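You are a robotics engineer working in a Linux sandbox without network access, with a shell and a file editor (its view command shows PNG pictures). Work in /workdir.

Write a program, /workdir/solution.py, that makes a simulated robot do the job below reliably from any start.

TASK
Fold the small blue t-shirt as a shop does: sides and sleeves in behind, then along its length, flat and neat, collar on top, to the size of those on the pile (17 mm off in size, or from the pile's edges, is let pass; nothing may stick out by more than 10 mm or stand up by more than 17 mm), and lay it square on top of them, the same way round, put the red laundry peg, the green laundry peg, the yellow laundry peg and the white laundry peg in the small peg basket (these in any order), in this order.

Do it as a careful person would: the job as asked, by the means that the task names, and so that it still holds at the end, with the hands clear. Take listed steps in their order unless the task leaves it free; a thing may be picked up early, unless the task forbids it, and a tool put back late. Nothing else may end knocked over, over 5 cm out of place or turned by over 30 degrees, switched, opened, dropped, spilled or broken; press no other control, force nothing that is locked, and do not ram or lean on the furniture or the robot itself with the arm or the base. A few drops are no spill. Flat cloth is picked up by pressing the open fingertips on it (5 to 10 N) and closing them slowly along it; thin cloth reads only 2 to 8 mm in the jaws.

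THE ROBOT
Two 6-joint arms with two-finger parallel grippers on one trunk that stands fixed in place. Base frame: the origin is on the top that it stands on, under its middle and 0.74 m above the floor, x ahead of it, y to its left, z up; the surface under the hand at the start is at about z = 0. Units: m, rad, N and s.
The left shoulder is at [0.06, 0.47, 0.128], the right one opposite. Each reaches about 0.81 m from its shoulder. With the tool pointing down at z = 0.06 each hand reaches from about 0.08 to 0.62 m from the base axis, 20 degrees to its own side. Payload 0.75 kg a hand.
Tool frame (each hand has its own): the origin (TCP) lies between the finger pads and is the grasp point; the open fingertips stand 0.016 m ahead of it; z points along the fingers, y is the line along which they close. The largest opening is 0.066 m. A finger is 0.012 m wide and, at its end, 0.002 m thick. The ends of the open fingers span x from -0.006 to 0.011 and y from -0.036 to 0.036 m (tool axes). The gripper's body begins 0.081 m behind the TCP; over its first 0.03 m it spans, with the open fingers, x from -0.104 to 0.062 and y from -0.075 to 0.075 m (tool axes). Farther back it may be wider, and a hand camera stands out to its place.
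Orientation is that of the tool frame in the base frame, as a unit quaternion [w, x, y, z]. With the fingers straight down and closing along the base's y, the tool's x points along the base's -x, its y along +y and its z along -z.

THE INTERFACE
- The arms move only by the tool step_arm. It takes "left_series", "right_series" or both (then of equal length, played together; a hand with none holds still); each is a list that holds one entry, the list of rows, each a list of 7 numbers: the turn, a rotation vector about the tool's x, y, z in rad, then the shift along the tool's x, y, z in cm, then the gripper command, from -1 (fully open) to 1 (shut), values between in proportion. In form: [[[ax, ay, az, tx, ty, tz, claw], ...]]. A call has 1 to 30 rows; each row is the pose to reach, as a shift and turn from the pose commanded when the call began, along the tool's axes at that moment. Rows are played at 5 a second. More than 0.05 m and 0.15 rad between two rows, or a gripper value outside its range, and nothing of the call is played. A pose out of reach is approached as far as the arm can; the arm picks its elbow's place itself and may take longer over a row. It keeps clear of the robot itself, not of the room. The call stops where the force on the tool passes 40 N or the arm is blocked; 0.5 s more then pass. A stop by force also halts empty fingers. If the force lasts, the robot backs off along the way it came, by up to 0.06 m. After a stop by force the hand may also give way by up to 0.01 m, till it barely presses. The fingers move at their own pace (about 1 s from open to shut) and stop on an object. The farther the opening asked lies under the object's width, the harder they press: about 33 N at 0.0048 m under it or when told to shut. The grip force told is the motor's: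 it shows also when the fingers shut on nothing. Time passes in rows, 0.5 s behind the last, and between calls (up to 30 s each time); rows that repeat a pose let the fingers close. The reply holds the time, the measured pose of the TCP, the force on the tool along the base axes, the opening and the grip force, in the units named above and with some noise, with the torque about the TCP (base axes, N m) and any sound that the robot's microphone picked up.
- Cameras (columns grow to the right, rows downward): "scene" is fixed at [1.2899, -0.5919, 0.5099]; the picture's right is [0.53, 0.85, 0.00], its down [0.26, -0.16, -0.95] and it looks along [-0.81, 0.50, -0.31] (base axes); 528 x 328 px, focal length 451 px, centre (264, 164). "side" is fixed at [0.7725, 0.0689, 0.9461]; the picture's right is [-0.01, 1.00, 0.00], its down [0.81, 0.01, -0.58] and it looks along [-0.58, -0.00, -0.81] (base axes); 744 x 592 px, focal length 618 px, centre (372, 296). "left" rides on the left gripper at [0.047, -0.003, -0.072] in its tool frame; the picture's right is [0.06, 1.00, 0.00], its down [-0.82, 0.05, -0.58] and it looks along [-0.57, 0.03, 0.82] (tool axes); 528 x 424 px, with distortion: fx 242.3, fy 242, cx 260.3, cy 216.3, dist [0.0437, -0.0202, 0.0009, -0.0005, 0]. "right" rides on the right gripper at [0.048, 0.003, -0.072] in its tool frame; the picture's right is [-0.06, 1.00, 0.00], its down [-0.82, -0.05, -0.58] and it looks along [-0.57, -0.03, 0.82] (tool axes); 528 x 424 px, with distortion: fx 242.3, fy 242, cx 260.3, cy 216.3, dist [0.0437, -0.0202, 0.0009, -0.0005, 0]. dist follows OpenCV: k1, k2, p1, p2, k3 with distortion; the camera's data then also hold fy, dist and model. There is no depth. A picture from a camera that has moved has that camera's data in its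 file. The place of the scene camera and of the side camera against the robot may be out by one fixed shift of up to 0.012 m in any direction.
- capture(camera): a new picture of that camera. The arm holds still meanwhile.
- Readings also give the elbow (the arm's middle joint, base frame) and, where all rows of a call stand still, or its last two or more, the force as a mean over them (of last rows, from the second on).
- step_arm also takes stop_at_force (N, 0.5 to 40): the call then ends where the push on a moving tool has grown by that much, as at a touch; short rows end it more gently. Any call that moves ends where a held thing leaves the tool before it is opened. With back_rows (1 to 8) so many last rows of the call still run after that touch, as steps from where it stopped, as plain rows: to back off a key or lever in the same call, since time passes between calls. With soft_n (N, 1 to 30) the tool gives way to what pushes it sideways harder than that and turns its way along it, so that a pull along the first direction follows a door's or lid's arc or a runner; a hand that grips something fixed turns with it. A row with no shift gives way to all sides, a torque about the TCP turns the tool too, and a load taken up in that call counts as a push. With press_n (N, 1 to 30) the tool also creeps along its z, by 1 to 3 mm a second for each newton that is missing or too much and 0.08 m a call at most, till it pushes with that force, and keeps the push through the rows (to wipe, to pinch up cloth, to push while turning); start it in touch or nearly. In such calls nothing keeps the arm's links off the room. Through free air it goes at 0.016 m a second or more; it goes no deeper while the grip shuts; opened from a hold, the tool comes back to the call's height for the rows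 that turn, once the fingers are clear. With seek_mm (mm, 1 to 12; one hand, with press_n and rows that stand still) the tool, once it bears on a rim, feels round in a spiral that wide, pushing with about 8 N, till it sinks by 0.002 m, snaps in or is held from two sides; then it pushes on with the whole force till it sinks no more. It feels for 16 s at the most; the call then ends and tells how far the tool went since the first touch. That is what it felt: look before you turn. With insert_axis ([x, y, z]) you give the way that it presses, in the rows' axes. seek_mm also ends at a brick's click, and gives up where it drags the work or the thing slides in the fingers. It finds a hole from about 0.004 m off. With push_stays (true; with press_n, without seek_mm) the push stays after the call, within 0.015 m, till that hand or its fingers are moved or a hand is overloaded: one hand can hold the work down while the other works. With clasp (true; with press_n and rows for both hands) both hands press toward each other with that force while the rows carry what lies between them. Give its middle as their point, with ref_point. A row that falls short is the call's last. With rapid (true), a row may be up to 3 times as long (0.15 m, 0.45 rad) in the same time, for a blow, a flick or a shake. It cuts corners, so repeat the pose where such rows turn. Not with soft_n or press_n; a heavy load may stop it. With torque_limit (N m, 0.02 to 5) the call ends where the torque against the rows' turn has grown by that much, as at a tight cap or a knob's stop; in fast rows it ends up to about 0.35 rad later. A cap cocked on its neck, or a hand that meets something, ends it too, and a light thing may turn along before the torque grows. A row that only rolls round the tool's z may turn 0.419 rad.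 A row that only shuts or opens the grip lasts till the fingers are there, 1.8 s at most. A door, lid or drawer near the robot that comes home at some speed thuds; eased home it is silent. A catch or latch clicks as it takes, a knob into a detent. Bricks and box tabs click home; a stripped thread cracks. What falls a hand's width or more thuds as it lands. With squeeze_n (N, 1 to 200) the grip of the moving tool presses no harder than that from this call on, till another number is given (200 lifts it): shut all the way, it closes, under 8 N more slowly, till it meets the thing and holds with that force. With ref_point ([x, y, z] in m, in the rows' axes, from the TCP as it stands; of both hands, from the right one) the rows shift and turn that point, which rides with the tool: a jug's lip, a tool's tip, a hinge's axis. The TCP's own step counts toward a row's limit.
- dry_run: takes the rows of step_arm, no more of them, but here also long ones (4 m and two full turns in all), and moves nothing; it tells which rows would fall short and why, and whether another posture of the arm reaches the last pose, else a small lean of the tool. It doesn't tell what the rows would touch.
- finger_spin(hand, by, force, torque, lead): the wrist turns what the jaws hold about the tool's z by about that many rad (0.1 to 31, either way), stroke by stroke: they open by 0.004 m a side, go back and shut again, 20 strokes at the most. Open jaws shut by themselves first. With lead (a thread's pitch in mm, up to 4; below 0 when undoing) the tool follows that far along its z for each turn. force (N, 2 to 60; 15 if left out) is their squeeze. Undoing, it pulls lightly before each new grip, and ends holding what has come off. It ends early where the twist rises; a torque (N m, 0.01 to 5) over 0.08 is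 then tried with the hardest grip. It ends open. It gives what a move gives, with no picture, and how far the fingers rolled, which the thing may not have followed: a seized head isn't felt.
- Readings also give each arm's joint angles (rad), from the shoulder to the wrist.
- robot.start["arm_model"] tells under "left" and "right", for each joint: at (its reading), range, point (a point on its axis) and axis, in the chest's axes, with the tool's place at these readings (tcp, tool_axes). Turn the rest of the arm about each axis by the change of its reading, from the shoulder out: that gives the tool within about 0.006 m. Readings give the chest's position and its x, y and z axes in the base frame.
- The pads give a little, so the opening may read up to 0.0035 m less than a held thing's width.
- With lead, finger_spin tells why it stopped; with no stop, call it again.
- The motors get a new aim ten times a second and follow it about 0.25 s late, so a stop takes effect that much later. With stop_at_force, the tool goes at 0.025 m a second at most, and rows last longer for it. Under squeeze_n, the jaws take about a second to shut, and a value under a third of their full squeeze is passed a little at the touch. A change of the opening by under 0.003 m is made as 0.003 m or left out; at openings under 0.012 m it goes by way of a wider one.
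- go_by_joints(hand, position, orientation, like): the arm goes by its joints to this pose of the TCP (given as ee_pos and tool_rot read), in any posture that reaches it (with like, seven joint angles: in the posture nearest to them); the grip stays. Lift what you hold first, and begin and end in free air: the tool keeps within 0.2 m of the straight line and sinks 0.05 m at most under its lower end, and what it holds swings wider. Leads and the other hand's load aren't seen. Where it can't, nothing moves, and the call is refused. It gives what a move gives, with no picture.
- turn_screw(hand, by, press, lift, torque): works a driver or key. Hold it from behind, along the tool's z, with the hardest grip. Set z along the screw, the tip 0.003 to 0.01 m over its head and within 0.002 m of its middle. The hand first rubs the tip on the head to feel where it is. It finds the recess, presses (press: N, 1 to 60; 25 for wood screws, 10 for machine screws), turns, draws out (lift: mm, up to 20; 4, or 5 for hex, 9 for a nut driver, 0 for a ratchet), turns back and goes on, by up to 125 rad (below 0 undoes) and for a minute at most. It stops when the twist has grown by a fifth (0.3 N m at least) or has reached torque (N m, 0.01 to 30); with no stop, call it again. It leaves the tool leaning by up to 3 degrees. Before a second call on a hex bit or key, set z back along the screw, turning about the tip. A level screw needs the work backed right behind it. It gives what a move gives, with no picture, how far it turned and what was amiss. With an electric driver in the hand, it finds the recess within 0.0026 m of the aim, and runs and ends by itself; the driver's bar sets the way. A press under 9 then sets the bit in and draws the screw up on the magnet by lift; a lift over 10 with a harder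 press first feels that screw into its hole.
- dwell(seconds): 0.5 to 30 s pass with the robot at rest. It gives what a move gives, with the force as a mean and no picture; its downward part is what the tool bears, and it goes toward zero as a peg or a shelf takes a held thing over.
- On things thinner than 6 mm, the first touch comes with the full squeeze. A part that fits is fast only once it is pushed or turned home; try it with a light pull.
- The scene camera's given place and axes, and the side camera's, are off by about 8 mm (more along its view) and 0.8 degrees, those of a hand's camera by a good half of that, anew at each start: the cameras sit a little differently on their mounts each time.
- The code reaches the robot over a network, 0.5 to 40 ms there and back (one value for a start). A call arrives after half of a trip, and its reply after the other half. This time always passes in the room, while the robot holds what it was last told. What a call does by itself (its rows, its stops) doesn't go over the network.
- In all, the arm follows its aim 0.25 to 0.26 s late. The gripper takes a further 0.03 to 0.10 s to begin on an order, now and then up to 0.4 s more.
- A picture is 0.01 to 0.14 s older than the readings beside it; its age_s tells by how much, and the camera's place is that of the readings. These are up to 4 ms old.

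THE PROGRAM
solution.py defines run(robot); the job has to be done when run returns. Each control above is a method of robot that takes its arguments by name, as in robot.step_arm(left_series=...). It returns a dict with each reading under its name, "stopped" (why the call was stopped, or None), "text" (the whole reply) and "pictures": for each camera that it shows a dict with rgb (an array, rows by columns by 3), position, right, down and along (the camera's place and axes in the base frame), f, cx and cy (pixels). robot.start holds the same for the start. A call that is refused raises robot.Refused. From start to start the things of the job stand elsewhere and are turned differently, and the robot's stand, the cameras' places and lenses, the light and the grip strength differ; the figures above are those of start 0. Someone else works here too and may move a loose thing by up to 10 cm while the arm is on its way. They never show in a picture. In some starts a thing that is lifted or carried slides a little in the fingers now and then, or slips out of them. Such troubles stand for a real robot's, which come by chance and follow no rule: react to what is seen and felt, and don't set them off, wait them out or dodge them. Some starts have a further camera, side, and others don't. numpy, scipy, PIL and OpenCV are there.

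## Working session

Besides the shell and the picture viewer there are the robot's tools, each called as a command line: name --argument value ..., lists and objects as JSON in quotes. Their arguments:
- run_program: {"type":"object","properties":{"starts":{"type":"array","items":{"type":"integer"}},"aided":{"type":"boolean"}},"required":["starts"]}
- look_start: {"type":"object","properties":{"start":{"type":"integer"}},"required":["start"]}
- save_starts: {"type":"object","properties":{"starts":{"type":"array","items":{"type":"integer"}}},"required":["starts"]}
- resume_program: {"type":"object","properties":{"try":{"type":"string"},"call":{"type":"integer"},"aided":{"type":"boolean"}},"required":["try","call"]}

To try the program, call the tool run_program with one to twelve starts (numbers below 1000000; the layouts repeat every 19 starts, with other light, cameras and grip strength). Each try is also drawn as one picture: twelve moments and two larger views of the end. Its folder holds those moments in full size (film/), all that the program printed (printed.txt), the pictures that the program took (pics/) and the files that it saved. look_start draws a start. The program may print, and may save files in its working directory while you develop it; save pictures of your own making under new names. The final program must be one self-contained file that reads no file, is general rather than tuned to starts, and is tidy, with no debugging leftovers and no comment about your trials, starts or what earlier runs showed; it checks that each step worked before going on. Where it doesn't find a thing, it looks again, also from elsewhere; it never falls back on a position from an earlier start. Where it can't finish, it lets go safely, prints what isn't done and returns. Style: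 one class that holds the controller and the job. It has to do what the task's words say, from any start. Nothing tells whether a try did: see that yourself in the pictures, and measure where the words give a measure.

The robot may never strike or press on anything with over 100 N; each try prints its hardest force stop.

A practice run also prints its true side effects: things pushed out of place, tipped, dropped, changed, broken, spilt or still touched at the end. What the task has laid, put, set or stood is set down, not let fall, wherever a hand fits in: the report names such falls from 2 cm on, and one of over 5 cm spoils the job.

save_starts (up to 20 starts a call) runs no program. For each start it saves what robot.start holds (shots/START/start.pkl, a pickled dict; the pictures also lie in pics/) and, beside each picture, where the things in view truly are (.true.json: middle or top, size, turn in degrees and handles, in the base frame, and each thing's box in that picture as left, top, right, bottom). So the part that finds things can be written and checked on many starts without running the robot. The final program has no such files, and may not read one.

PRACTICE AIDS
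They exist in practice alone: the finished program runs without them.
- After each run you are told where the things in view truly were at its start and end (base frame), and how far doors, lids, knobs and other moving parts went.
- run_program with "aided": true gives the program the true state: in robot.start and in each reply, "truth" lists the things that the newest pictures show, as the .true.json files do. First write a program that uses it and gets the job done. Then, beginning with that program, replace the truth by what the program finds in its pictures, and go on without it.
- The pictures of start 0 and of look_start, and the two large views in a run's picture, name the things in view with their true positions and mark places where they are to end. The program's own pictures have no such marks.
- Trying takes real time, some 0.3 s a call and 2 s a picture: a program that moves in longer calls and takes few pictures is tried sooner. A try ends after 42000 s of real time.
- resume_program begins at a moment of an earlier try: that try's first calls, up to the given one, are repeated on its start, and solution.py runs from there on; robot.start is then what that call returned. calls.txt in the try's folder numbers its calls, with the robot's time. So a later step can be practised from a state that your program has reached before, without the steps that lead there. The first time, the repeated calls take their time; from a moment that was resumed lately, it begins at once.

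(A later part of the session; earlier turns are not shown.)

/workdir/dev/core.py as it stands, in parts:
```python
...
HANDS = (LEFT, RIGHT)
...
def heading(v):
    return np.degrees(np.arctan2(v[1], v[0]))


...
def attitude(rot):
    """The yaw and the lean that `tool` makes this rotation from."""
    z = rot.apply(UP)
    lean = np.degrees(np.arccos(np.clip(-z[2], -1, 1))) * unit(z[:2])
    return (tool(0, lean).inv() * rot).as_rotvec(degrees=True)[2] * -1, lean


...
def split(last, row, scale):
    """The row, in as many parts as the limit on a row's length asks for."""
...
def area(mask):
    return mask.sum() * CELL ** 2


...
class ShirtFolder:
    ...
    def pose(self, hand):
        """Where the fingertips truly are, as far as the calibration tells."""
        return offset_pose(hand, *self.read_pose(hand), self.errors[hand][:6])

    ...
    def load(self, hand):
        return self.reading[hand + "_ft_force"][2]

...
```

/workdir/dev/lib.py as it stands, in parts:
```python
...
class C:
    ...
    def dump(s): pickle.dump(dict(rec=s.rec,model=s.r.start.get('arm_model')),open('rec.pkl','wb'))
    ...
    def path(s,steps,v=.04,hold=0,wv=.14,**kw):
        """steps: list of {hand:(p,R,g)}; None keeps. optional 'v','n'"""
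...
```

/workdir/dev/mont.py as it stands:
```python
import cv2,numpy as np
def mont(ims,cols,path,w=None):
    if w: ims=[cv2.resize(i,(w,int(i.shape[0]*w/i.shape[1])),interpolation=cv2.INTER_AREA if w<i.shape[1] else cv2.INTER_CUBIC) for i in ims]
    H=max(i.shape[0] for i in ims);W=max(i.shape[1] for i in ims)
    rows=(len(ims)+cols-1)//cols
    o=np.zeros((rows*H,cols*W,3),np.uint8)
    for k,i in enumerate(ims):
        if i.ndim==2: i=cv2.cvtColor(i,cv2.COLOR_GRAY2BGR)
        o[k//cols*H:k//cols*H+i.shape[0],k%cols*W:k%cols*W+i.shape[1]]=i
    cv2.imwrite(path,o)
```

```bash
cd /workdir; cat dev/parts/c_ctl.py
```

```text
class ShirtFolder:
    """Drives the two arms and does the job with them."""

    def __init__(self, robot):
        self.robot = robot
        self.reading = dict(robot.start)
        self.errors = {h: np.zeros(12) for h in HANDS}
        self.friction = {h: FRICTION for h in HANDS}
        self.sag = {h: SAG for h in HANDS}
        self.opening = {h: self.width(h) for h in HANDS}
        self.sent, self.aim, self.trim, self.joints, self.slack = {}, {}, {}, {}, {}
        self.gains, self.clear, self.stowed = {}, {}, []
        self.front = self.table = self.pile = self.middle_y = self.collar = self.basket = self.basket_home = None
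        for hand in HANDS:
            self.resync(hand)

    # ------------------------------------------------------------- readings

    def call(self, name, **arguments):
        reply = getattr(self.robot, name)(**arguments)
        self.reading.update(reply)
        return reply

    def read_pose(self, hand):
        w, x, y, z = self.reading[hand + "_tool_rot"]
        rot = Rot.from_quat([x, y, z, w])
        return self.reading[hand + "_ee_pos"] + FINGERTIP * rot.apply(UP), rot

    def pose(self, hand):
        """Where the fingertips truly are, as far as the calibration tells."""
        return offset_pose(hand, *self.read_pose(hand), self.errors[hand][:6])

    def width(self, hand):
        return self.reading[hand + "_gripper_width"]

    def load(self, hand):
        return self.reading[hand + "_ft_force"][2]

    def holds(self, hand):
        return self.opening[hand] == 0 and self.width(hand) > 0.001

    def check_grip(self, *hands):
        if not all(self.holds(h) for h in hands):
            raise Hitch("the fingers are empty")

    def resync(self, hand):
        """Command the pose that the hand has, so that later rows start from a known one."""
        self.sent[hand], self.aim[hand] = self.read_pose(hand), self.pose(hand)
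        self.joints[hand] = joints_of(hand, *self.aim[hand])[0]
        self.trim[hand], self.slack[hand] = np.zeros(6), np.zeros(6)
        with suppress(self.robot.Refused):
            self.call("go_by_joints", hand=hand, position=list(self.reading[hand + "_ee_pos"]),
                      orientation=list(self.reading[hand + "_tool_rot"]), like=list(self.reading[hand + "_joint angles"]))

    # --------------------------------------------------------------- motion

    def follow(self, *steps, speed=0.036, hold=0, trimmed=False, **options):
        """Play steps, each {hand: (position, rotation, opening)}; what is None or left out stays.
        A step may also give its own "speed", its least number of "rows", and "ramp" for fingers
        that move along with it. With `trimmed`, the misses noted by `note_miss` are made up for."""
        hands = [h for h in HANDS if any(h in step for step in steps)]
        scale = 3 if options.get("rapid") else 1
        rows = [{h: (*self.aim[h], self.opening[h]) for h in hands}]
        for step in steps:
            rows += rows_to(rows[-1], step, step.get("speed", speed), 0.11 * scale)
        for h in hands:
            self.trim[h] *= trimmed
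            self.aim[h] = rows[-1][h][:2]
        commands = [{h: self.sent[h] for h in hands}]
        for row in rows[1:] + rows[-1:] * hold:
            commands += split(commands[-1], {h: (*self.command_for(h, *row[h][:2]), row[h][2]) for h in hands}, scale)
        del commands[0]
        while commands:
            far = [any((self.sent[h][1].inv() * row[h][1]).magnitude() > 2.6 for h in hands) for row in commands[:30]]
            count = (far + [True]).index(True)
            self.send(commands[:count], options)
            del commands[:count]

    def send(self, commands, options):
        series = {h: [] for h in commands[0]}
        for row in commands:
            for h, (to, turned, opening) in row.items():
                p, rot = self.sent[h]
                shift = rot.inv().apply(to - FINGERTIP * turned.apply(UP) - p) + FINGERTIP * UP
                series[h].append([*(rot.inv() * turned).as_rotvec().tolist(), *(100 * shift).tolist(), claw(opening)])
        reply = self.call("step_arm", **{h + "_series": [rows] for h, rows in series.items()}, **options)
        for h, (to, turned, opening) in commands[-1].items():
            self.sent[h], self.opening[h] = (to, turned), opening
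        if reply["stopped"] or "out of reach" in reply["text"]:
            for h in series:
                self.opening[h] = 0 if self.reading[h + "_gripper_force"] > 5 else self.width(h)
                self.resync(h)
            raise Hitch(f"the move ended early ({reply['stopped'] or 'out of reach'})")

    def command_for(self, hand, p, rot):
        """The command that brings the hand to a pose despite joint offsets, sag and friction."""
        p, rot = p + self.trim[hand][:3], Rot.from_rotvec(self.trim[hand][3:]) * rot
        q, limit = joints_of(hand, p, rot)[0], self.friction[hand]
        self.slack[hand] = np.clip(self.slack[hand] + 3 * (q - self.joints[hand]), -limit, limit)
        self.joints[hand] = q
        return offset_pose(hand, p, rot, self.slack[hand] + self.sag[hand] - self.errors[hand][:6])

    def note_miss(self, hands):
        """Note by how much each hand has missed its aim, for the trimmed moves that follow."""
        for h in hands:
            (p, rot), (now, turned) = self.aim[h], self.pose(h)
            miss = np.r_[p - now, (rot * turned.inv()).as_rotvec()]
            self.trim[h] = np.clip(self.trim[h] + miss, *np.outer([-1, 1], [0.02] * 3 + [0.05] * 3))

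    def moved(self, hands, shift, opening=None):
        """A step that shifts hands from where they are aimed."""
        return {h: (self.aim[h][0] + shift, None, opening) for h in hands}

    def travel(self, goals, hold=1):
        """Take empty hands quickly through free air, rising first where they are low."""
        rises = {h: (at(self.aim[h][0] - 0.05 * self.aim[h][1].apply(UP), 0.12),) for h in goals if self.aim[h][0][2] < 0.085}
        self.follow(*([rises] if rises else []), goals, speed=0.07, hold=hold, rapid=True)

    def touch_down(self, poses, opening, force):
        """Set the open fingertips on the table at these poses, pressing with about this force."""
        self.travel({h: (p + 0.03 * UP - rot.apply(0.065 * UP), rot, opening) for h, (p, rot) in poses.items()}, hold=0)
        self.follow({h: (p + 0.03 * UP,) for h, (p, _) in poses.items()}, speed=0.025, hold=1)
        self.note_miss(poses)
        free = {h: self.load(h) for h in poses}
        self.follow(self.moved(poses, -0.03 * UP), speed=0.015, trimmed=True)
        for _ in range(3):
            lack = {h: force - (self.load(h) - free[h]) for h in poses}
            if max(lack.values()) < 0.4 * force:
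                break
            self.follow({h: (self.aim[h][0] - UP * np.clip(lack[h] / STIFFNESS, 0, 0.004),) for h in poses}, trimmed=True)

    def pinch(self, grips, opening=0.034):
        """Pinch up the cloth at {hand: (position, rotation, side)}. With a side, the finger
        opposite it stays on the spot and the other sweeps the cloth's edge in from that side."""
        sweeps = {}
        for h, (_, rot, side) in grips.items():
            line = rot.apply([0, 1, 0])
            sweeps[h] = line * np.sign(line[:2] @ side) / 2
        self.touch_down({h: (p + sweeps[h] * opening, rot) for h, (p, rot, _) in grips.items()}, opening, 8)
        spots = {h: self.aim[h][0] - sweeps[h] * opening for h in grips}
        self.follow({**{h: (spots[h] + sweeps[h] * 0.012, None, 0.012) for h in grips}, "rows": 2, "ramp": True},
                    {h: (spots[h] + sweeps[h] * 0.003, None, 0) for h in grips},
                    {h: (at(spots[h], spots[h][2] + 0.001),) for h in grips},
                    {**{h: (at(spots[h], 0.012),) for h in grips}, "rows": 2}, trimmed=True)
        self.check_grip(*grips)

    def release(self, hands, away):
        """Let go of cloth that trails from the fingers, and draw them back from it."""
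        self.follow(self.moved(hands, 0.004 * UP, 0.018), {**self.moved(hands, at(0.022 * away, 0.024)), "rows": 2},
                    self.moved(hands, at(0.028 * away, 0.09)), trimmed=True)

    def let_go(self):
        """Bring what the hands hold back over the table, set it down and lift them clear."""
        full = [h for h in HANDS if self.holds(h)]
        if any(self.aim[h][0][0] > self.front - 0.03 for h in full):
            with suppress(Hitch):
                self.follow({h: easy_pose(h, np.clip(self.aim[h][0], (0, -1, 0.1), (0.2, 1, 0.2))) for h in full})
        high = [h for h in full if self.holds(h) and self.aim[h][0][2] > 0.02]
        if high:
            with suppress(Hitch):
                self.follow({h: easy_pose(h, at(self.aim[h][0], min(self.aim[h][0][2], 0.1)), *attitude(self.aim[h][1])) for h in high})
                self.follow({h: (at(self.aim[h][0], 0.01),) for h in high}, speed=0.01, stop_at_force=15)
        with suppress(Hitch):
            self.follow({h: (self.aim[h][0] + 0.003 * UP, None, max(self.opening[h], self.width(h) + 0.016)) for h in HANDS},
                        {h: (at(self.aim[h][0], max(self.aim[h][0][2], 0.1)),) for h in HANDS})

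    def attempt(self, step, *arguments, tries=4):
        """Do a step, and again if it goes wrong."""
        for left in reversed(range(tries)):
            try:
                return step(*arguments)
            except Hitch as hitch:
                print(f"{step.__name__}: {hitch}")
                self.let_go()
                if not left or isinstance(hitch, Spoilt):
                    raise

    # -------------------------------------------------------------- looking

    def capture(self, hand):
        picture = self.call("capture", camera=hand)["pictures"][hand]
        p, rot = self.read_pose(hand)
        axes = np.stack([picture[k] for k in ("right", "down", "along")], 1)
        view = {k: picture[k] for k in ("rgb", "f", "fy", "cx", "cy", "dist")}
        view.update(hand=hand, joints=joints_of(hand, p, rot)[0], lens=rot.inv().apply(picture["position"] - p),
                    mount=rot.inv().as_matrix() @ axes)
        return view

    def placed(self, view):
        """The view with its camera put where the calibration has it."""
        e = self.errors[view["hand"]]
        p, rot = pose_of(view["hand"], view["joints"] + e[:6])
        return dict(view, position=p + rot.apply(view["lens"] + e[6:9]), clear=self.clear[view["hand"]],
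                    axes=(rot * Rot.from_rotvec(e[9:])).as_matrix() @ view["mount"])

    def look(self, hand):
        return balanced(self.placed(self.capture(hand)), self.gains[hand])

    def survey(self):
        """Views of the table from both hands, high above it."""
        self.travel({h: viewpoint(h, *OVERLOOK) for h in HANDS}, hold=2)
        return [self.look(h) for h in HANDS]

    def peek(self, hand, spot, height, yaw=None):
        """A view of one spot from close above it."""
        yaw = bearing(hand, spot) if yaw is None else yaw
        self.travel({hand: (*easy_pose(hand, at(spot - (0.3 * height - 0.02) * direction(yaw), height), yaw), FULL_OPENING)}, hold=2)
        return self.look(hand)

    def stand_by(self, hand):
        self.travel({hand: viewpoint(hand, *STAND_BY)}, hold=0)

    def calibrate(self):
        """Find each arm's joint offsets, friction and camera mount from overlapping views of the table."""
        views, lags = [], {h: [] for h in HANDS}
        self.travel({h: viewpoint(h, *STAND_BY) for h in HANDS})
        for stop in TOUR:
            self.follow({h: viewpoint(h, *stop) for h in HANDS}, hold=2)
            for h in HANDS:
                views.append(self.capture(h))
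                lags[h].append((self.slack[h] / self.friction[h], self.joints[h] - self.errors[h][:6] - views[-1]["joints"]))
        for h in HANDS:
            friction, sag = fit_lag(*np.array(lags[h]).transpose(1, 2, 0))
            self.friction[h], self.sag[h] = np.maximum(self.friction[h] + friction, 0.3 * FRICTION), self.sag[h] + sag
            self.clear[h] = clear_of_fingers([v for v in views if v["hand"] == h])
            self.gains[h] = colour_cast([self.placed(v) for v in views if v["hand"] == h])
        views = [balanced(self.placed(v), self.gains[v["hand"]]) for v in views]
        errors = np.zeros(24)
        for gate, scales in ((0.11, (40, 20, 10, 5, 3, 2, 2)), (0.04, (3, 2, 1.5, 1, 1, 1))):
            pairs, rays = match_views([self.placed(v) for v in views], gate)
            if len(pairs) < 200:
                raise Hitch("the hand cameras show too little of the table")
            errors, misfit = fit_arms(views, pairs, rays, errors, scales)
            self.errors = dict(zip(HANDS, errors.reshape(2, 12)))
        if misfit > 2:
            raise Hitch("the views do not agree")
        self.aim = {h: self.pose(h) for h in HANDS}
        self.front = front_edge(mosaic([self.placed(v) for v in views], 0))
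        self.table = (MAP_X[:, None] < self.front + 0.03) & (MAP_Y > -0.56)
```

```bash
cd /workdir; cat dev/parts/d_job.py
```

```text
    # ------------------------------------------------------ basket and pegs

    def locate_basket(self):
        """Look at the basket where it was last seen, and search for it if it is not there."""
        for search in (self.basket is None, True):
            if search:
                views = self.survey() + [self.peek(RIGHT, spot, 0.28) for spot in (np.array([0.2, -0.25]), BASKET_PARK)]
                self.stand_by(LEFT)
                self.basket = find_basket(mosaic(views, BASKET_TOP), self.table)
            if self.basket is not None:
                view = self.peek(RIGHT, self.basket, 0.24)
                middle = find_basket(mosaic([view], BASKET_TOP), near(self.basket, 0.03))
                if middle is not None:
                    self.basket = middle
                    return view
        raise Hitch("the basket is not in view")

    def move_basket(self, goal):
        """Carry the basket by its rim, just above the table and without turning it."""
        self.locate_basket()
        if goal is BASKET_PARK and self.basket_home is None:
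            self.basket_home = self.basket
        outward = direction(20)
        rot = tool(110, -20 * outward)
        grip, place = (at(middle + 0.078 * outward, 0.028) for middle in (self.basket, goal))
        self.travel({RIGHT: (grip + at(0.03 * outward, 0.1), rot, 0.045)}, hold=0)
        self.follow({RIGHT: (grip,)}, {RIGHT: (None, None, 0)}, speed=0.025, hold=1)
        self.check_grip(RIGHT)
        self.note_miss([RIGHT])
        lift, lane = 0.014 * UP, at(BASKET_LANE + 0.078 * outward, 0.028)
        way = [lane] if (grip[0] - lane[0]) * (place[0] - lane[0]) < 0 else []
        self.follow(*({RIGHT: (p + lift, rot)} for p in (grip, *way, place)), speed=0.03, trimmed=True)
        self.check_grip(RIGHT)
        self.follow({RIGHT: (place,), "rows": 2}, {RIGHT: (None, None, 0.04)},
                    {RIGHT: (place + at(0.02 * outward, 0.08),)}, trimmed=True)
        self.basket = goal
        self.locate_basket()
        if np.linalg.norm(self.basket - goal) > 0.025:
            raise Hitch("the basket is not where it should be")

    def locate_pegs(self, colours):
        """The pegs' places and headings, from more viewpoints until all are found."""
        views, pegs = self.survey(), {}
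        self.stand_by(LEFT)
        for spot in (None, (0.35, -0.3), (0.3, -0.05), (0.1, -0.2), (0.38, -0.47)):
            if spot:
                views = [self.peek(RIGHT, np.array(spot), 0.28)]
            picture = mosaic(views, PEG_TOP)
            region = self.table & (MAP_Y < 0.25) & ~near((0, 0), 0.07) & ~grown(is_yellow(picture) & (MAP_Y > 0.15), 0.02)
            for colour in colours:
                pegs[colour] = pegs.get(colour) or find_peg(picture, colour, region)
            if all(pegs.values()):
                return pegs
        raise Hitch("not all pegs are in view")

    def pick_peg(self, colour, spot, angle):
        """Take a peg that was last seen at a spot; tells its heading in the fingers."""
        own = bearing(RIGHT, spot)
        view = self.peek(RIGHT, spot, 0.13, own + wrap(angle - own, 180))
        found = find_peg(mosaic([view], PEG_TOP), colour, near(spot, 0.06))
        if not found:
            raise Hitch(f"the {colour} peg is no longer there")
        spot, angle = found
        p, rot = peg_pose(spot, angle)
        self.follow({RIGHT: (p + 0.03 * UP, rot, 0.036)}, hold=1)
        self.note_miss([RIGHT])
        self.follow({RIGHT: (p,), "speed": 0.015}, {RIGHT: (None, None, 0)}, {RIGHT: (p + 0.022 * UP,), "rows": 2}, trimmed=True)
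        if not 0.006 < self.width(RIGHT) < 0.026:
            raise Hitch(f"the {colour} peg is not in the fingers")
        return angle

    def set_peg_down(self, held, spot, angle, floor, over):
        """Carry the held peg at the height `over` and lay it on a floor at a spot and heading."""
        p, rot = self.aim[RIGHT]
        place, turned = at(spot, p[2] - 0.02 + floor), turned_to(spot, rot, angle - held)
        self.follow({RIGHT: (at(p, over),)}, {RIGHT: (at(spot, over), turned)}, speed=0.04, hold=1)
        self.check_grip(RIGHT)
        self.note_miss([RIGHT])
        self.follow({RIGHT: (place,), "speed": 0.02}, {RIGHT: (None,)}, {RIGHT: (None, None, self.width(RIGHT) + 0.012)},
                    {RIGHT: (at(spot, 0.09),)}, trimmed=True)

    def clear_pegs(self):
        """Lay the pegs aside that lie where the shirt is to be spread."""
        for _ in range(3):
            pegs = self.locate_pegs(PEG_COLOURS)
            in_the_way = [c for c in sorted(pegs, key=lambda c: pegs[c][0][1]) if bar(*pegs[c])[:, 1].max() > PEG_LIMIT]
            if not in_the_way:
                return
            for colour in in_the_way:
                place = free_place([bar(*peg) for c, peg in pegs.items() if c != colour], self.front)
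                self.set_peg_down(self.pick_peg(colour, *pegs[colour]), *place, floor=0, over=0.028)
                pegs[colour] = place
        raise Hitch("pegs are still in the way")

    def stow_pegs(self):
        outside = [c for c in PEG_COLOURS if c not in self.stowed]
        pegs = self.locate_pegs(outside)
        self.locate_basket()
        for colour in outside:
            spot = self.basket + (0.024 * (list(PEG_COLOURS).index(colour) - 1.5), 0)
            self.set_peg_down(self.pick_peg(colour, *pegs[colour]), spot, 90, floor=BASKET_FLOOR, over=0.07)
            picture = mosaic([self.locate_basket()], PEG_TOP + BASKET_FLOOR)
            if not find_peg(picture, colour, near(self.basket, 0.06), WICKER):
                raise Hitch(f"the {colour} peg is not in the basket")
            self.stowed.append(colour)

    def make_room(self):
        self.attempt(self.locate_pile)
        self.middle_y = min(0, corners(self.pile, PILE_SIZE)[:, 1].min() - 0.25)
        self.attempt(self.move_basket, BASKET_PARK)
        self.attempt(self.clear_pegs)

    # ---------------------------------------------------- spreading the shirt

    def locate_pile(self):
        """The pile's frame: its first axis runs from the collar to the fold."""
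        spot = np.array([0.3, 0.42]) if self.pile is None else self.pile[2]
        for height in (0.30, 0.36, 0.30, 0.36):
            mask = silhouette([self.peek(LEFT, spot, height)], PILE_EDGE, is_yellow, self.table & (MAP_Y > 0.05))
            if mask.any():
                frame = box_of(points_of(mask), 0)[0]
                if 0.03 < area(mask) < 0.048 and np.linalg.norm(frame[2] - spot) < 0.04:
                    self.pile = frame
                    return
                spot = frame[2]
        raise Hitch("the pile is not in full view")

    def see_shirt(self, z=0.004):
        views = self.survey()
        mask = silhouette(views, z, is_blue, self.table & (MAP_X[:, None] > -0.1))
        if area(mask) < 0.01:
            views += [self.peek(h, np.array([0.25, 0.3 * SIDE[h]]), 0.3) for h in HANDS]
            mask = silhouette(views[2:], z, is_blue, self.table)
        if area(mask) < 0.01:
            raise Hitch("the shirt is not in view")
        return views, mask

    def grip_at(self, hand, spot, side, leeway, turn=0):
        """A grip for `pinch` that leaves the wrist room for a turn, or None where none fits."""
        fingers = spot + np.outer([-0.3, 1], 0.03 * side)
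        if fingers[:, 0].max() > self.front - 0.004 or (abs(local(self.pile, fingers)) < PILE_SIZE / 2 + 0.015).all(1).any():
            return None
        own = bearing(hand, spot)
        yaw = own + wrap(heading(side) + 90 - own + turn / 2, 180) - turn / 2
        pose = level_pose(hand, spot, yaw, leeway) or level_pose(hand, spot, yaw + 180, leeway)
        return pose and (*pose, side)

    def hold_at(self, spots, sides, turn):
        """Grips for both hands at two spots that lie side by side along y after a turn, or None."""
        order = np.argsort([-rotated(spot, turn)[1] for spot in spots])
        grips = {h: self.grip_at(h, spots[i], sides[i], 55, turn) for h, i in zip(HANDS, order)}
        return grips if abs(turn) < 105 and all(grips.values()) else None

    def end_hold(self, points):
        """A hold at the two ends of cloth that lies drawn out: grips, span and shift, or None."""
        frame, size = box_of(points, 90)
        tips, sides = np.array([tip_toward(points, way) for way in (frame[0], -frame[0])]).transpose(1, 0, 2)
        spots = tips - 0.8 * BITE * sides
        grips = size[0] > 0.38 and self.hold_at(spots, sides, wrap(90 - heading(spots[0] - spots[1])))
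        return grips and (grips, min(np.linalg.norm(spots[0] - spots[1]) + 0.015, 0.47), 0)

    def corner_hold(self, frame, misses, points, face_up):
        """The best hold at two corners of the shirt that are seen lying free: grips, span and shift, or None."""
        options = []
        for marks, edge in HOLDS:
            seen = [agreement(misses, edge & (np.linalg.norm(OUTLINE - mark, axis=1) < 0.11), 0.014) for mark in marks]
            places = on(frame, *marks.T)
            close = [points[np.linalg.norm(points - place, axis=1) < 0.06] for place in places]
            if min(seen) < 0.6 or min(map(len, close)) < 150:
                continue
            middle = on(frame, SHIRT_LENGTH / 2, 0)
            tips, sides = np.array([tip_toward(c, unit(place - middle)) for c, place in zip(close, places)]).transpose(1, 0, 2)
            if np.linalg.norm(tips - places, axis=1).max() > 0.03:
                continue
            spots, line = tips - BITE * sides, unit(places[0] - places[1])
            span = np.linalg.norm(marks[0] - marks[1]) - BITE * (sides[0] - sides[1]) @ line
            for turn in wrap(np.array([90, -90]) - heading(line)):
                grips, inward = self.hold_at(spots, sides, turn), rotated(middle - spots.mean(0), turn)
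                turns_over = inward[0] < 0
                idle = abs(turn) < 30 and not turns_over and agreement(misses) > FLAT
                if grips:
                    cost = (turns_over == face_up) + 2 * idle + abs(turn) / 400 - np.mean(seen) + HOLD_BIAS * (span < 0.3)
                    aside = 0.05 * (span < 0.3 and turns_over == face_up)  # brings a sleeve within reach for turning over
                    options.append((cost, grips, span, -inward[1] - aside))
        return min(options, key=lambda option: option[0])[1:] if options else None

    def fold_first_side(self, frame):
        """Lift the flat shirt by a fold line and lay it out, print down with that side on top;
        False if no fold line is within reach."""
        for out in sorted((frame[1], -frame[1]), key=lambda v: -v[0]):
            spots, turn = on(frame, np.array([0.017, 0.39]), np.zeros(2)) + FOLD_LINE * out, -heading(out)
            grips = self.hold_at(spots, (0.5 * out, 0.5 * out), turn)
            if grips:
                self.pinch({h: (p, rot, np.zeros(2)) for h, (p, rot, _) in grips.items()}, 0.03)
                self.lay_out(0.377, -0.015 * rotated(frame[0], turn)[1], min(0.125, self.front - 0.355))
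                return True
        return False

    def lay_out(self, span, shift, end):
        """Lift the cloth by both grips, hang it beyond the table's front edge and draw it in over
        that edge, which smooths it. The grips end `span` apart at x = `end`, `shift` off the middle."""
        left, right = (self.aim[h][0][:2] for h in HANDS)
        start, angle, y = (left + right) / 2, 90 + wrap(heading(left - right) - 90), max(self.middle_y + shift, -0.085)
        twist = {h: attitude(self.aim[h][1])[0] - angle for h in HANDS}

        def both(xy, z, lean=0, share=1):
            line = angle + share * (90 - angle)
            return {h: easy_pose(h, at(xy + SIDE[h] * span / 2 * direction(line), z), line + twist[h], (lean, 0)) for h in HANDS}

        hang, out = np.array([0.40, y]), np.array([self.front + 0.07, y])
        self.follow(*(both(start + f * (hang - start), z, 0, share)
                      for f, z, share in ((0.05, 0.12, 0.05), (0.3, 0.28, 0.4), (0.65, 0.36, 0.72), (1, 0.37, 1))))
        self.check_grip(*HANDS)
        self.follow(both(out - (0.015, 0), 0.34), both(out, 0.10), both(out - (0.09, 0), 0.04, 20),
                    both((end + 0.045, y), 0.025, 28), both((end, y), 0.007, 33))
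        self.check_grip(*HANDS)
        self.release(HANDS, np.array([-1.0, 0]))

    def hang_out(self, points):
        """Lift the cloth by one tip and lay it down at full length."""
        long = box_of(points, 90)[1][0] > 0.3
        for hand, end in ((RIGHT, (0.39, -0.345)), (LEFT, (0.30, -0.15))):
            for turn in (0, -30, 30, -60, 60, 180):
                tip, side = tip_toward(points, direction(turn + (100 if long else -90)))
                grip = self.grip_at(hand, tip - 0.8 * BITE * side, side, 60)
                if grip:
                    self.stand_by(LEFT if hand == RIGHT else RIGHT)
                    self.pinch({hand: grip})
                    top, yaw = np.array([0.19, 0.09]), attitude(grip[1])[0]
                    roll = wrap(yaw - bearing(hand, grip[0]))
                    way = [at(grip[0], 0.15), at((grip[0][:2] + top) / 2, 0.38), at(top, 0.51), at(top, 0.51),
                           *(at(top + f * (end - top), z) for f, z in ((0.15, 0.44), (0.5, 0.24), (0.85, 0.05), (1, 0.012)))]
                    self.follow(*({hand: easy_pose(hand, p, bearing(hand, p) + roll)} for p in way))
                    self.check_grip(hand)
                    return self.release([hand], unit(end - top))
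        raise Hitch("no tip of the cloth is within reach")

    def spread_shirt(self):
        """Work the shirt flat, print up, and fold its first side in behind."""
        stretched = False
        for _ in range(12):
            views, mask = self.see_shirt()
            points = points_of(mask)
            frame, misses = fit_outline(mask, OUTLINE, self.front)
            face_up = len(print_on(views, mask, 0.004)) > 100
            if face_up and agreement(misses) > FLAT and self.fold_first_side(frame):
                return
            hold = area(mask) > 0.055 and self.corner_hold(frame, misses, points, face_up)
            if not hold and not stretched:
                hold = self.end_hold(points)
            stretched = bool(hold)
            if hold:
                self.pinch(hold[0])
                self.lay_out(*hold[1:], 0.082)
            else:
                self.hang_out(points)
        raise Spoilt("the shirt does not come flat")

    # ------------------------------------------------------ folding the shirt

    def fold_second_side(self):
        """Carry the hem corner and the sleeve of the open side over the back."""
        mask = self.see_shirt()[1]
        points, outline = points_of(mask), narrowed(-FOLD_LINE, 1)
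        frame, misses = fit_outline(mask, outline, self.front, (1, -1))
        if agreement(misses) < 0.7 or frame[1][0] < 0.8:
            raise Spoilt("the first side is not folded flat")
        self.collar, out = frame[0], frame[1]
        folded = np.median([local(frame, edge_toward(points, on(frame, s, 0), -out))[1] for s in np.linspace(0.04, 0.36, 9)])
        crease = folded + PACKET_SIZE[1] - FOLD_BULGE
        hem = edge_toward(points, on(frame, 0.02, 0.13), -frame[0])
        sleeve = tip_toward(points[local(frame, points)[:, 0] > 0.28], out)[0]
        spots = sorted([edge_toward(points, hem + 0.016 * frame[0], out) - BITE * out, sleeve - BITE * out], key=lambda xy: -xy[1])
        grips = {h: self.grip_at(h, spot, out, 20) for h, spot in zip(HANDS, spots)}
        if not all(grips.values()):
            raise Spoilt("the open side is out of reach")
        self.pinch(grips)

        def swung(angle, lean, rise=0.0, slack=0.0):
            step = {}
            for h, spot in zip(HANDS, spots):
                radius, (cos, sin) = local(frame, spot)[1] - crease, direction(angle)
                p = at(spot + (radius * (cos - 1) + slack) * out, 0.008 + rise + 0.85 * radius * sin)
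                step[h] = easy_pose(h, p, attitude(grips[h][1])[0], lean * out)
            return step

        self.follow(swung(30, 0, slack=-0.005), swung(60, 5, slack=-0.005), swung(90, 12), swung(120, 22),
                    swung(150, 32, 0.004, 0.005), swung(180, 38, 0.008, 0.008), speed=0.03, trimmed=True)
        self.check_grip(*HANDS)
        self.release(HANDS, -out)

    def see_strip(self):
        """The frame of the shirt with both sides folded in, and its points."""
        points = points_of(self.see_shirt(0.008)[1])
        frame, size = box_of(points, heading(self.collar))
        if not (0.39 < size[0] < 0.46 and abs(size[1] - PILE_SIZE[1]) < 0.022):
            raise Spoilt("the sides are not folded in neatly")
        self.collar = frame[0]
        hem = np.median([edge_toward(points, on(frame, 0, t), -frame[0]) @ frame[0] for t in (-0.06, -0.04, 0.04, 0.06)])
        frame[2] += (hem - frame[2] @ frame[0]) * frame[0]
        return frame, points

    def turn_strip(self):
        """Swing the half-folded shirt round on the table till its hem lies at the mast."""
        goal = np.array([np.clip(self.front - 0.425, 0.048, 0.075), 0])
        frame = self.see_strip()[0]
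        for _ in range(3):
            turn = -heading(frame[0])
            if abs(turn) < 6 and (abs(frame[2] - goal) < (0.012, 0.018)).all():
                return frame
            spots = on(frame, np.array(TURN_GRIPS), np.zeros(2))
            hands = (RIGHT, LEFT) if frame[0][1] > 0 else (LEFT, RIGHT)
            grips = {h: self.grip_at(h, spot, 0.4 * frame[1], 40, turn) for h, spot in zip(hands, spots)}
            if not all(grips.values()):
                raise Spoilt("the folded shirt is out of reach")
            self.pinch({h: (p, rot, np.zeros(2)) for h, (p, rot, _) in grips.items()}, 0.024)
            start, end = spots.mean(0), goal + (np.mean(TURN_GRIPS), 0)
            steps = []
            for f in np.linspace(0.1, 1, 10):
                middle = start + (end - start) * (min(1, 1.6 * f), f * f) + (0.02 * np.sin(np.pi * f), 0)
                turned = Rot.from_euler("z", f * turn, degrees=True)
                steps.append({h: easy_pose(h, at(middle, 0.01) + 0.98 * turned.apply(at(spot - start, 0)), attitude(grips[h][1])[0] + f * turn)
                              for h, spot in zip(hands, spots)})
            self.follow(*steps, speed=0.03, trimmed=True)
            self.check_grip(*HANDS)
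            self.follow(self.moved(HANDS, -0.004 * UP, 0.022), self.moved(HANDS, at((0.01, 0), 0.09)), speed=0.025, trimmed=True)
            self.collar = direction(0)
            frame = self.see_strip()[0]
        raise Hitch("the shirt does not lie straight")

    def fold_length(self):
        """Carry the shoulders over onto the hem."""
        frame = self.attempt(self.turn_strip)
        angle = heading(frame[0])

        def both(s, z, lean=0, t=0.07):
            tip = Rot.from_rotvec(-lean * at(direction(angle + 90), 0), degrees=True)
            return {h: (at(on(frame, s, t * SIDE[h]), z), tip * tool(angle - 90 * SIDE[h], 28 * direction(angle - 90 * SIDE[h]))) for h in HANDS}

        held = min(SHOULDER_GRIP, self.front - 0.03 - frame[2][0])
        self.travel(both(0.33, 0.2, t=0.13), hold=0)
        self.pinch({h: (p, rot, np.zeros(2)) for h, (p, rot) in both(held, 0).items()}, 0.036)
        approach = self.pile[2][0] + self.pile[2][1] * self.pile[0][1] / self.pile[0][0]
        pulled = held + np.clip(approach - 0.067, 0.118, 0.175) - frame[2][0]
        end = pulled - 2 * held + 2 * SHIRT_LENGTH - 2 * PACKET_SIZE[0] - LENGTH_SLACK
        arc = ((0.065, 0.08, 15), (0.22, 0.12, 25), (0.475, 0.13, 35), (0.755, 0.10, 38), (0.91, 0.06, 38), (1, 0.028, 38))
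        self.follow({**both(pulled, 0.035, 8), "speed": 0.025}, *(both(pulled + f * (end - pulled), z, lean) for f, z, lean in arc),
                    speed=0.03, trimmed=True)
        self.check_grip(*HANDS)
        self.follow(self.moved(HANDS, 0.002 * UP, 0.022), {**both(end - 0.022, 0.05, 38, 0.082), "rows": 2},
                    both(end - 0.022, 0.12, 38, 0.12), both(0.16, 0.22, 10, 0.2), trimmed=True)
        self.collar = -frame[0]

    def see_packet(self):
        """The frame of the folded shirt, with its first axis from the collar to the fold, and its size."""
        frame, size = box_of(points_of(self.see_shirt(0.018)[1]), heading(-self.collar))
        if (abs(size - PILE_SIZE) > 0.025).any():
            raise Spoilt("the folded shirt is not of the pile's size")
        self.collar = -frame[0]
        return frame, size

    # ----------------------------------------------------- stacking the shirt

    def lift_onto_pile(self):
        """Take the folded shirt by its side and draw it up onto the pile, so that it stays supported."""
        self.locate_pile()
        frame, size = self.see_packet()
        self.stand_by(RIGHT)
        along = size[0] / 2 - BALANCE
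        edge, side, goal_side = on(frame, along, size[1] / 2), frame[1], self.pile[1]

        def jaws(opening, z):
            return at(edge + (opening / 2 * np.cos(np.radians(30)) - SCOOP) * side, z + opening / 4)

        self.touch_down({LEFT: (jaws(0.062, 0), tool(heading(side) - 90, -30 * side))}, 0.062, 5)
        z = self.aim[LEFT][0][2] - jaws(0.062, 0)[2]
        self.follow({LEFT: (jaws(0.012, z), None, 0.012), "rows": 6, "ramp": True}, {LEFT: (jaws(0.008, z + 0.001), None, 0)},
                    {LEFT: (jaws(0.008, 0.02),), "rows": 2}, trimmed=True)
        self.check_grip(LEFT)
        last = on(self.pile, along, size[1] / 2 - SCOOP + OVERSHOOT)
        path = towing_path(self.aim[LEFT][0][:2], side, last, goal_side)
        self.follow(*({LEFT: easy_pose(LEFT, p, heading(way) - 90, -lean * way)} for p, way, lean in path), speed=0.022)
        self.check_grip(LEFT)
        self.follow({LEFT: (None, None, 0.024)}, {LEFT: (at(last + 0.05 * goal_side, 0.062),)},
                    {LEFT: (at(last + 0.07 * goal_side, 0.13),)}, speed=0.02)

    def fold_shirt(self):
        for step in (self.spread_shirt, self.fold_second_side, self.fold_length, self.lift_onto_pile):
            self.attempt(step)

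    def do_job(self):
        steps = [("the arms are not calibrated", lambda: self.attempt(self.calibrate, tries=2)),
                 ("the table is not cleared", self.make_room),
                 ("the shirt is not folded and laid on the pile", lambda: self.attempt(self.fold_shirt, tries=1)),
                 ("the basket is not back in its place", lambda: self.attempt(self.move_basket, self.basket_home)),
                 ("the pegs are not in the basket", lambda: self.attempt(self.stow_pegs, tries=6))]
        for _, step in steps:
            step()


def run(robot):
    ShirtFolder(robot).do_job()
```

```bash
cd /workdir; cat dev/devx_old.py; cat solution.py; cat dev/w.py; cat dev/off.py
```

```text
"""development wrapper: logging, recording, truth"""
import sys,os,re,time,pickle
sys.path.insert(0,'/workdir/dev')
from core_old import *
np.set_printoptions(precision=3,suppress=True,linewidth=200)
L,R_=LEFT,RIGHT
def make(Base):
  class Dev(Base):
    def __init__(s,robot,cal=None):
        sys.stdout=open('log.txt','w',buffering=1)
        s.T={}; s.n=0; s.rec=[]; s.views=[]
        m=re.search(r'(\d+)_start(\d+)',os.getcwd()); s.runno,s.start=int(m.group(1)),int(m.group(2))
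        if 'left_ee_pos' not in robot.start: robot.start.update(robot.dwell(seconds=.5)); s.n+=1
        s.note(robot.start); super().__init__(robot)
        for h in HANDS:
            if s.width(h)<.012: s.opening[h]=0.
    def note(s,r):
        for t in r.get('truth',[]) or []:
            if 'centre' in t: s.T[t['name']]=t
    def call(s,name,**k):
        t=time.time(); r=super().call(name,**k); s.note(r); s.n+=1
        if name!='capture':
            print('#%d'%s.n,name,'real %.0f'%(time.time()-t),'t',r.get('clock'),r['stopped'] or '',[k_+' '+str(v) for k_,v in r.items() if 'reach' in k_] or '',{a:b for a,b in k.items() if 'series' not in a and name=='step_arm'} or '',
              *[f"| {h[0]} {np.round(s.pose(h)[0]*1000).astype(int).tolist()} e{np.round((s.pose(h)[0]-s.aim[h][0])*1000).astype(int).tolist()} r{np.round((s.pose(h)[1]*s.aim[h][1].inv()).as_rotvec(degrees=True),1).tolist()} F{r[h+'_ft_force']} w{r[h+'_gripper_width']*1000:.1f} g{r[h+'_gripper_force']}".replace(', ',',') for h in HANDS if h+'_series' in k])
        return r
    def look(s,h):
        v=super().look(h); s.views.append(dict(v,n=s.n,truth=dict(s.T))); return v
    def snap(s,*cams,tag=''):
        for c in cams:
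            try: p=s.call('capture',camera=c)['pictures'][c]
            except s.robot.Refused: p=s.call('capture',camera='scene')['pictures']['scene']
            s.rec.append(dict(cam=c,tag=tag,pic=p,truth=dict(s.T),n=s.n))
        t=s.T.get('small blue t-shirt')
        print('#%d'%s.n,'SNAP',tag,'' if not t else f"top{t.get('top_z')} open{t.get('lies_open')} oc{np.round(np.array(t.get('own_corners',0))*1000).astype(int).tolist()} n{t.get('neck')}".replace(', ',','))
    def keep(s,img,tag): s.rec.append(dict(cam='img',tag=tag,pic=dict(rgb=img),truth=dict(s.T),n=s.n))
    def dump(s): pickle.dump(dict(rec=s.rec,views=s.views,errors=s.errors,clear=s.clear,friction=s.friction,sag=s.sag,lags=getattr(s,'lags',None)),open('rec.pkl','wb'))
    def load_cal(s,run):
        d=pickle.load(open(f'/workdir/runs/{run}/rec.pkl','rb')); s.errors=d['errors']; s.clear=d['clear']
        if 'sag' in d: s.sag=d['sag']; s.friction=d['friction']
        for h in HANDS: s.aim[h]=s.pose(h)
    def shirt(s): return s.T['small blue t-shirt']
    def oc(s): return np.array(s.shirt()['own_corners'])
  return Dev
import sys; sys.path.insert(0,'/workdir/dev')
from ex import *
def run(robot):
    c=make(Controller)(robot); c.load_cal('008_start30'); c.sag={h:SAG for h in HANDS}
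    p=np.array([.50,.02,.20]); c.travel({R_:(p,tool(100,55,115),.066)})
    def rl(tag): c.keep(c.look(R_)['rgb'],tag); c.snap('side',tag=tag)
    e=np.array([.195,.093]); hd=90; LEAN=30; D=.032
    def rot(hd,lean=LEAN): return tool(hd-90,lean,hd+180)
    def jaw(w,z0): return at(e+direction(hd)*(-D+w/2*np.cos(np.radians(LEAN))),z0+w/2*np.sin(np.radians(LEAN)))
    w=.062
    c.travel({L:(jaw(w,.1),rot(hd),w)}); go(c,{L:(jaw(w,.025),)},hold=1,speed=.025); c.note_miss([L]); f0=c.reading['left_ft_force'][2]
    go(c,{L:(jaw(w,0),)},speed=.015,trimmed=True); z0=-np.clip((5-(c.reading['left_ft_force'][2]-f0))/2500,-.002,.003)
    go(c,{L:(jaw(.012,z0),None,.012),'rows':5,'ramp':True},{L:(jaw(.008,z0+.001),None,0.)},{L:(jaw(.008,.02),),'rows':2},trimmed=True)
    if c.width(L)<.002: return c.dump()
    pc=np.array([.306,.459]); ph=108; d=direction(ph); edge=pc-d*.0945
    def W(xy,z,h,lean=LEAN): return {L:(at(xy,z),rot(h,lean))}
    go(c,W(e+[0,-.04],.09,90,28),W(e+[0,-.05],.18,90,15),speed=.025); rl('t0')
    go(c,W(edge-.07*d,.175,ph,15),speed=.025); rl('t1')
    go(c,W(edge+.06*d,.167,ph,25),W(edge+.095*d,.142,ph,35),speed=.02); rl('t2')
    go(c,W(edge+.128*d,.107,ph,40),W(edge+.150*d,.077,ph,43),W(edge+.162*d,.054,ph,45),speed=.02); rl('t3'); end=edge+.162*d
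    go(c,{L:(None,None,.024)},W(end+.05*d,.06,ph,42),W(end+.07*d,.13,ph,42),speed=.02)
    pileview(c,'e',pc); rl('e2'); c.dump(); print(c.T['folded yellow t-shirt'])
# w.py size run-glob tag:cam[:f|z<radius>],.. [cols] : crops of recorded pictures around the shirt
import sys;sys.path.insert(0,'/workdir/dev')
from v import *
import pickle,re
size=int(sys.argv[1]); tags=sys.argv[3].split(','); ims=[]
runs=sorted([f for g in sys.argv[2].split(',') for f in glob.glob('/workdir/runs/'+g+'/rec.pkl')],key=lambda f:[int(x) for x in re.findall(r'\d+',f)])
for f in runs:
    rec=pickle.load(open(f,'rb'))['rec']
    for t in tags:
        tag,cam,*m=t.split(':'); r=[r for r in rec if r['tag']==tag and r['cam']==cam]
        if not r: ims.append(np.zeros((size,size,3),np.uint8)); continue
        p=r[-1]['pic']; T=r[-1]['truth'].get('small blue t-shirt'); c=np.array(T['centre'] if T else [.29,0,0.])
        rad=float(m[0][1:]) if m and m[0][0]=='z' else .27
        if m and m[0]=='p': c=np.array((r[-1]['truth'].get('folded yellow t-shirt') or {'centre':[.3,.42,.04]})['centre']); rad=.18
        if m and m[0]=='f': i=cv2.resize(p['rgb'],(size,size*p['rgb'].shape[0]//p['rgb'].shape[1]),interpolation=cv2.INTER_AREA)
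        else:
            if cam=='img':
                if not m: c=np.array([.29,0]); rad=.3
                u=np.array([(c[1]+.66)/.0015,(c[0]+.2)/.0015]); rr=rad/.0015
            else: u=project(p,c); rr=rad*p['f']/np.linalg.norm(c-p['position'])
            k=size/(2*rr); src=cv2.GaussianBlur(p['rgb'],(0,0),.35/k) if k<.8 else p['rgb']
            i=cv2.warpAffine(src,np.array([[k,0,size/2-k*u[0]],[0,k,size/2-k*u[1]]]),(size,size),flags=cv2.INTER_CUBIC)
        i=i[:,:,::-1].copy(); cv2.putText(i,f[14:-8].replace('start','')+' '+tag,(3,14),0,.45,(0,0,255),1); ims.append(i)
mont(ims,int(sys.argv[4]) if len(sys.argv)>4 else len(tags),'/workdir/dev/a.png')
import sys,pickle,time; sys.path.insert(0,'/workdir/dev')
from core import *
from mont import mont
np.set_printoptions(precision=3,suppress=True,linewidth=200)
def placed(view,errors):
    e=errors[view['hand']]; p,rot=pose_of(view['hand'],view['joints']+e[:6])
    return dict(view,position=p+rot.apply(view['lens']+e[6:9]),axes=(rot*Rot.from_rotvec(e[9:])).as_matrix()@view['mount'])
def load_old(run,cal=None):
    d=pickle.load(open(f'/workdir/runs/{run}/rec.pkl','rb')); c=pickle.load(open(f'/workdir/runs/{cal or run}/rec.pkl','rb'))
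    def prep(V): return [dict(placed(dict(v,lens=v['lens']-(v['lens'][2]>-.08)*FINGERTIP*UP),d['errors']),clear=d['clear'][v['hand']]) for v in V]
    C=prep(c['views']); g={h:colour_cast([v for v in C if v['hand']==h]) for h in HANDS}
    return [balanced(v,g[v['hand']]) for v in prep(d['views'])],d
def cell(xy): return tuple(np.round(((np.asarray(xy)[:2]-(MAP_X[0],MAP_Y[0]))/CELL)[::-1]).astype(int).tolist())
def outline_on(img,mask,col=(255,0,255)):
    cv2.drawContours(img,cv2.findContours(mask.astype(np.uint8),cv2.RETR_EXTERNAL,cv2.CHAIN_APPROX_NONE)[0],-1,col,1)
```

```bash
cd /workdir; df -h . | tail -1; cat > dev/devx.py <<'EOF'
"""development wrapper: logging, recording, truth"""
import sys,os,re,time,pickle,traceback
sys.path.insert(0,'/workdir/dev')
import core
from core import *
np.set_printoptions(precision=3,suppress=True,linewidth=200)
def mm(v): return str(np.round(np.asarray(v,float)*1000).astype(int).tolist()).replace(', ',',')
SNAP_AFTER=('lay_out','hang_out','fold_second_side','turn_strip','fold_length','lift_onto_pile','make_room','stow_pegs','let_go','square_up')
TRACE=SNAP_AFTER+('calibrate','locate_pile','move_basket','clear_pegs','locate_pegs','pick_peg','set_peg_down','spread_shirt','end_hold','corner_hold','fold_first_side','see_strip','see_packet','pinch','locate_basket')
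class Dev(ShirtFolder):
    def __init__(s,robot):
        s.out=sys.stdout; sys.stdout=open('log.txt','w',buffering=1); s.f=open('rec.stream','wb')
        s.T={}; s.n=0; s.count={}; s.side='side' in robot.start.get('pictures',{}); s.t0=time.time(); s.story=[]
        m=re.search(r'(\d+)_start(\d+)',os.getcwd()); s.runno,s.start=int(m.group(1)),int(m.group(2))
        if 'left_ee_pos' not in robot.start: robot.start.update(robot.dwell(seconds=.5)); s.n+=1
        s.note(robot.start); s.T0=dict(s.T); super().__init__(robot)
        for name in TRACE:
            if hasattr(s,name): setattr(s,name,s.traced(name,getattr(s,name)))
    def traced(s,name,f):
        def g(*a,**k):
            s.count[name]=i=s.count.get(name,0)+1
            if name not in('locate_basket',): print(f'>> {name}{i} t={s.reading.get("clock")} real={time.time()-s.t0:.0f} #{s.n}', s.brief(a) if name!='corner_hold' and name!='end_hold' and name!='hang_out' else '')
            try: r=f(*a,**k)
            except Exception as e:
                print(f'!! {name}{i}: {type(e).__name__} {e}')
                if not getattr(e,'told',0): s.story.append(f'!{name}:{e}'); e.told=1; s.snap(f'x{len(s.story)}')
                raise
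            if r is not None and name!='locate_basket': print(f'<< {name}{i}',s.brief(r))
            if name in SNAP_AFTER: s.story.append(name[:9]); s.snap(f'{name}{i}')
            return r
        g.__name__=name
        return g
    def brief(s,x):
        if isinstance(x,dict): return '{'+' '.join(f'{k}:{s.brief(v)}' for k,v in x.items())+'}'
        if isinstance(x,(tuple,list)): return '('+' '.join(map(s.brief,x))+')'
        if isinstance(x,Rot): y,l=attitude(x); return f'yaw{y:.0f}lean{np.round(l).astype(int).tolist()}'
        if isinstance(x,np.ndarray): return f'frame{mm(x[2])}@{heading(x[0]):.1f}' if x.shape==(3,2) else mm(x) if x.size<8 else f'array{x.shape}'
        if isinstance(x,float): return f'{x:.3f}'
        return str(x)
    def note(s,r):
        for t in r.get('truth',[]) or []:
            if 'centre' in t: s.T[t['name']]=t
    def call(s,name,**k):
        t=time.time(); r=super().call(name,**k); s.note(r); s.n+=1
        if name!='capture':
            print('#%d'%s.n,name[:4],'t',r.get('clock'),'r%.0f'%(time.time()-t),r['stopped'] or '','OOR' if 'out of reach' in r['text'] else '',' '.join(a for a in k if 'series' not in a and name=='step_arm'),
              *[f"| {h[0]} {mm(s.pose(h)[0])} e{mm(s.pose(h)[0]-s.aim[h][0])} F{r[h+'_ft_force']} w{r[h+'_gripper_width']*1000:.1f}".replace(', ',',') for h in HANDS if h+'_series' in k], r.get('sound') or '')
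            if r['stopped'] or 'out of reach' in r['text']: print('TEXT',r['text'][:400].replace('\n',' '))
        return r
    def put(s,**d): pickle.dump(dict(d,n=s.n,truth=dict(s.T)),s.f); s.f.flush()
    def look(s,h):
        v=super().look(h); s.put(cam='view',tag=str(s.n),pic=v); return v
    def see_shirt(s,*a,**k):
        views,mask=super().see_shirt(*a,**k); s.count['see']=i=s.count.get('see',0)+1
        s.put(cam='mask',tag=f'see{i}',mask=np.packbits(mask),views=len(views)); print(f'see{i} #{s.n} area {area(mask):.4f}'); s.snap(f'see{i}',quiet=True); return views,mask
    def snap(s,tag,quiet=False):
        c='side' if s.side else 'scene'
        s.put(cam='side',tag=tag,pic=s.call('capture',camera=c)['pictures'][c])
        t=s.T.get('small blue t-shirt')
        if not quiet: print('#%d'%s.n,'SNAP',tag,'' if not t else f"c{mm(t['centre'])} top{t.get('top_z')} open{t.get('lies_open')} oc{mm(t.get('own_corners',0))} n{t.get('neck')}".replace(', ',','))
    def state(s): return {k:getattr(s,k) for k in('errors','friction','sag','gains','clear','front','pile','middle_y','collar','basket','basket_home','table')}
    def go(s,f):
        try: f()
        except Exception: traceback.print_exc(file=sys.stdout)
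        finally:
            s.put(cam='state',tag='state',state=s.state()); s.f.close()
            print(' '.join(s.story)[-600:],f't={s.reading.get("clock")} real={time.time()-s.t0:.0f}',file=s.out)
EOF
cat > dev/rec.py <<'EOF'
import pickle,glob,re
def read(run,cams=None):
    out=[]
    with open(run+'/rec.stream','rb') as f:
        while 1:
            try: r=pickle.load(f)
            except Exception: return out
            if cams is None or r['cam'] in cams: out.append(r)
def runs(g): return sorted([f[:-11] for x in g.split(',') for f in glob.glob('/workdir/runs/'+x+'/rec.stream')],key=lambda f:[int(x) for x in re.findall(r'\d+',f)])
EOF
cat > solution.py <<'EOF'
import sys; sys.path.insert(0,'/workdir/dev')
from devx import *
def run(robot):
    c=Dev(robot); c.go(c.do_job)
EOF
cat dev/v.py dev/mont.py | head -40; ls runs/021_start30 runs/021_start30/pics | head -30; du -sh runs
```

```text
/dev/vda        252G  2.6G   79G   4% /
import sys,glob,json,os;sys.path.insert(0,'/workdir/dev')
from mont import *
from lib import topview,project
def load(f):
    p=json.load(open(f[:-4]+'.json'))
    p={k:(np.array(v) if isinstance(v,list) else v) for k,v in p.items()}
    p['rgb']=cv2.imread(f)[:,:,::-1].copy(); return p
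def blue(rgb):
    h=cv2.cvtColor(rgb,cv2.COLOR_RGB2HSV); return (h[...,0]>88)&(h[...,0]<108)&(h[...,1]>75)&(h[...,2]>40)
def crop(rgb,size=400,pad=25):
    n,l,s,c=cv2.connectedComponentsWithStats(blue(rgb).astype(np.uint8))
    if n<2: return cv2.resize(rgb,(size,size))
    x,y,w,h,_=s[1+np.argmax(s[1:,4])]; r=max(w,h)/2+pad; k=size/(2*r)
    return cv2.warpAffine(rgb,np.array([[k,0,size/2-k*(x+w/2)],[0,k,size/2-k*(y+h/2)]]),(size,size),flags=cv2.INTER_CUBIC)
if __name__=='__main__':
    # v.py mode cols size globs...   mode: c crop, f full, t top view
    mode,cols,size=sys.argv[1],int(sys.argv[2]),int(sys.argv[3]); ims=[]
    for g in sys.argv[4:]:
        for f in sorted(glob.glob('/workdir/runs/'+g+'.png'),key=lambda f:[int(x) if x.isdigit() else x for x in __import__('re').split(r'(\d+)',f)]):
            if mode=='f': i=cv2.imread(f)[:,:,::-1]; i=cv2.resize(i,(size,i.shape[0]*size//i.shape[1]),interpolation=cv2.INTER_AREA if size<i.shape[1] else cv2.INTER_CUBIC)
            elif mode=='c': i=crop(cv2.imread(f)[:,:,::-1].copy(),size)
            else:
                res=.9/size; i=topview(load(f),0.005,res,-.05,.6,-.35,.55)
                for x in np.arange(0,.6,.1):
                    for y in np.arange(-.3,.55,.1): cv2.circle(i,(int((y+.35)/res),int((x+.05)/res)),2 if abs(y)>.01 else 3,(255,255,255),-1)
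            i=i[:,:,::-1].copy(); cv2.putText(i,f[14:-4].replace('start','').replace('/pics',''),(3,14),0,.45,(0,0,255),1); ims.append(i)
    mont(ims,cols,'/workdir/dev/a.png')
import cv2,numpy as np
def mont(ims,cols,path,w=None):
    if w: ims=[cv2.resize(i,(w,int(i.shape[0]*w/i.shape[1])),interpolation=cv2.INTER_AREA if w<i.shape[1] else cv2.INTER_CUBIC) for i in ims]
    H=max(i.shape[0] for i in ims);W=max(i.shape[1] for i in ims)
    rows=(len(ims)+cols-1)//cols
    o=np.zeros((rows*H,cols*W,3),np.uint8)
    for k,i in enumerate(ims):
        if i.ndim==2: i=cv2.cvtColor(i,cv2.COLOR_GRAY2BGR)
        o[k//cols*H:k//cols*H+i.shape[0],k%cols*W:k%cols*W+i.shape[1]]=i
    cv2.imwrite(path,o)
runs/021_start30:
calls.txt
film
film.png
log.txt
pics
printed.txt
rec.pkl
solution.py

runs/021_start30/pics:
201_scene.json
201_scene.png
213_right.json
213_right.png
214_side.json
214_side.png
216_right.json
216_right.png
217_side.json
217_side.png
219_right.json
219_right.png
220_side.json
220_side.png
222_right.json
222_right.png
223_side.json
223_side.png
228_left.json
1.1G	runs
```

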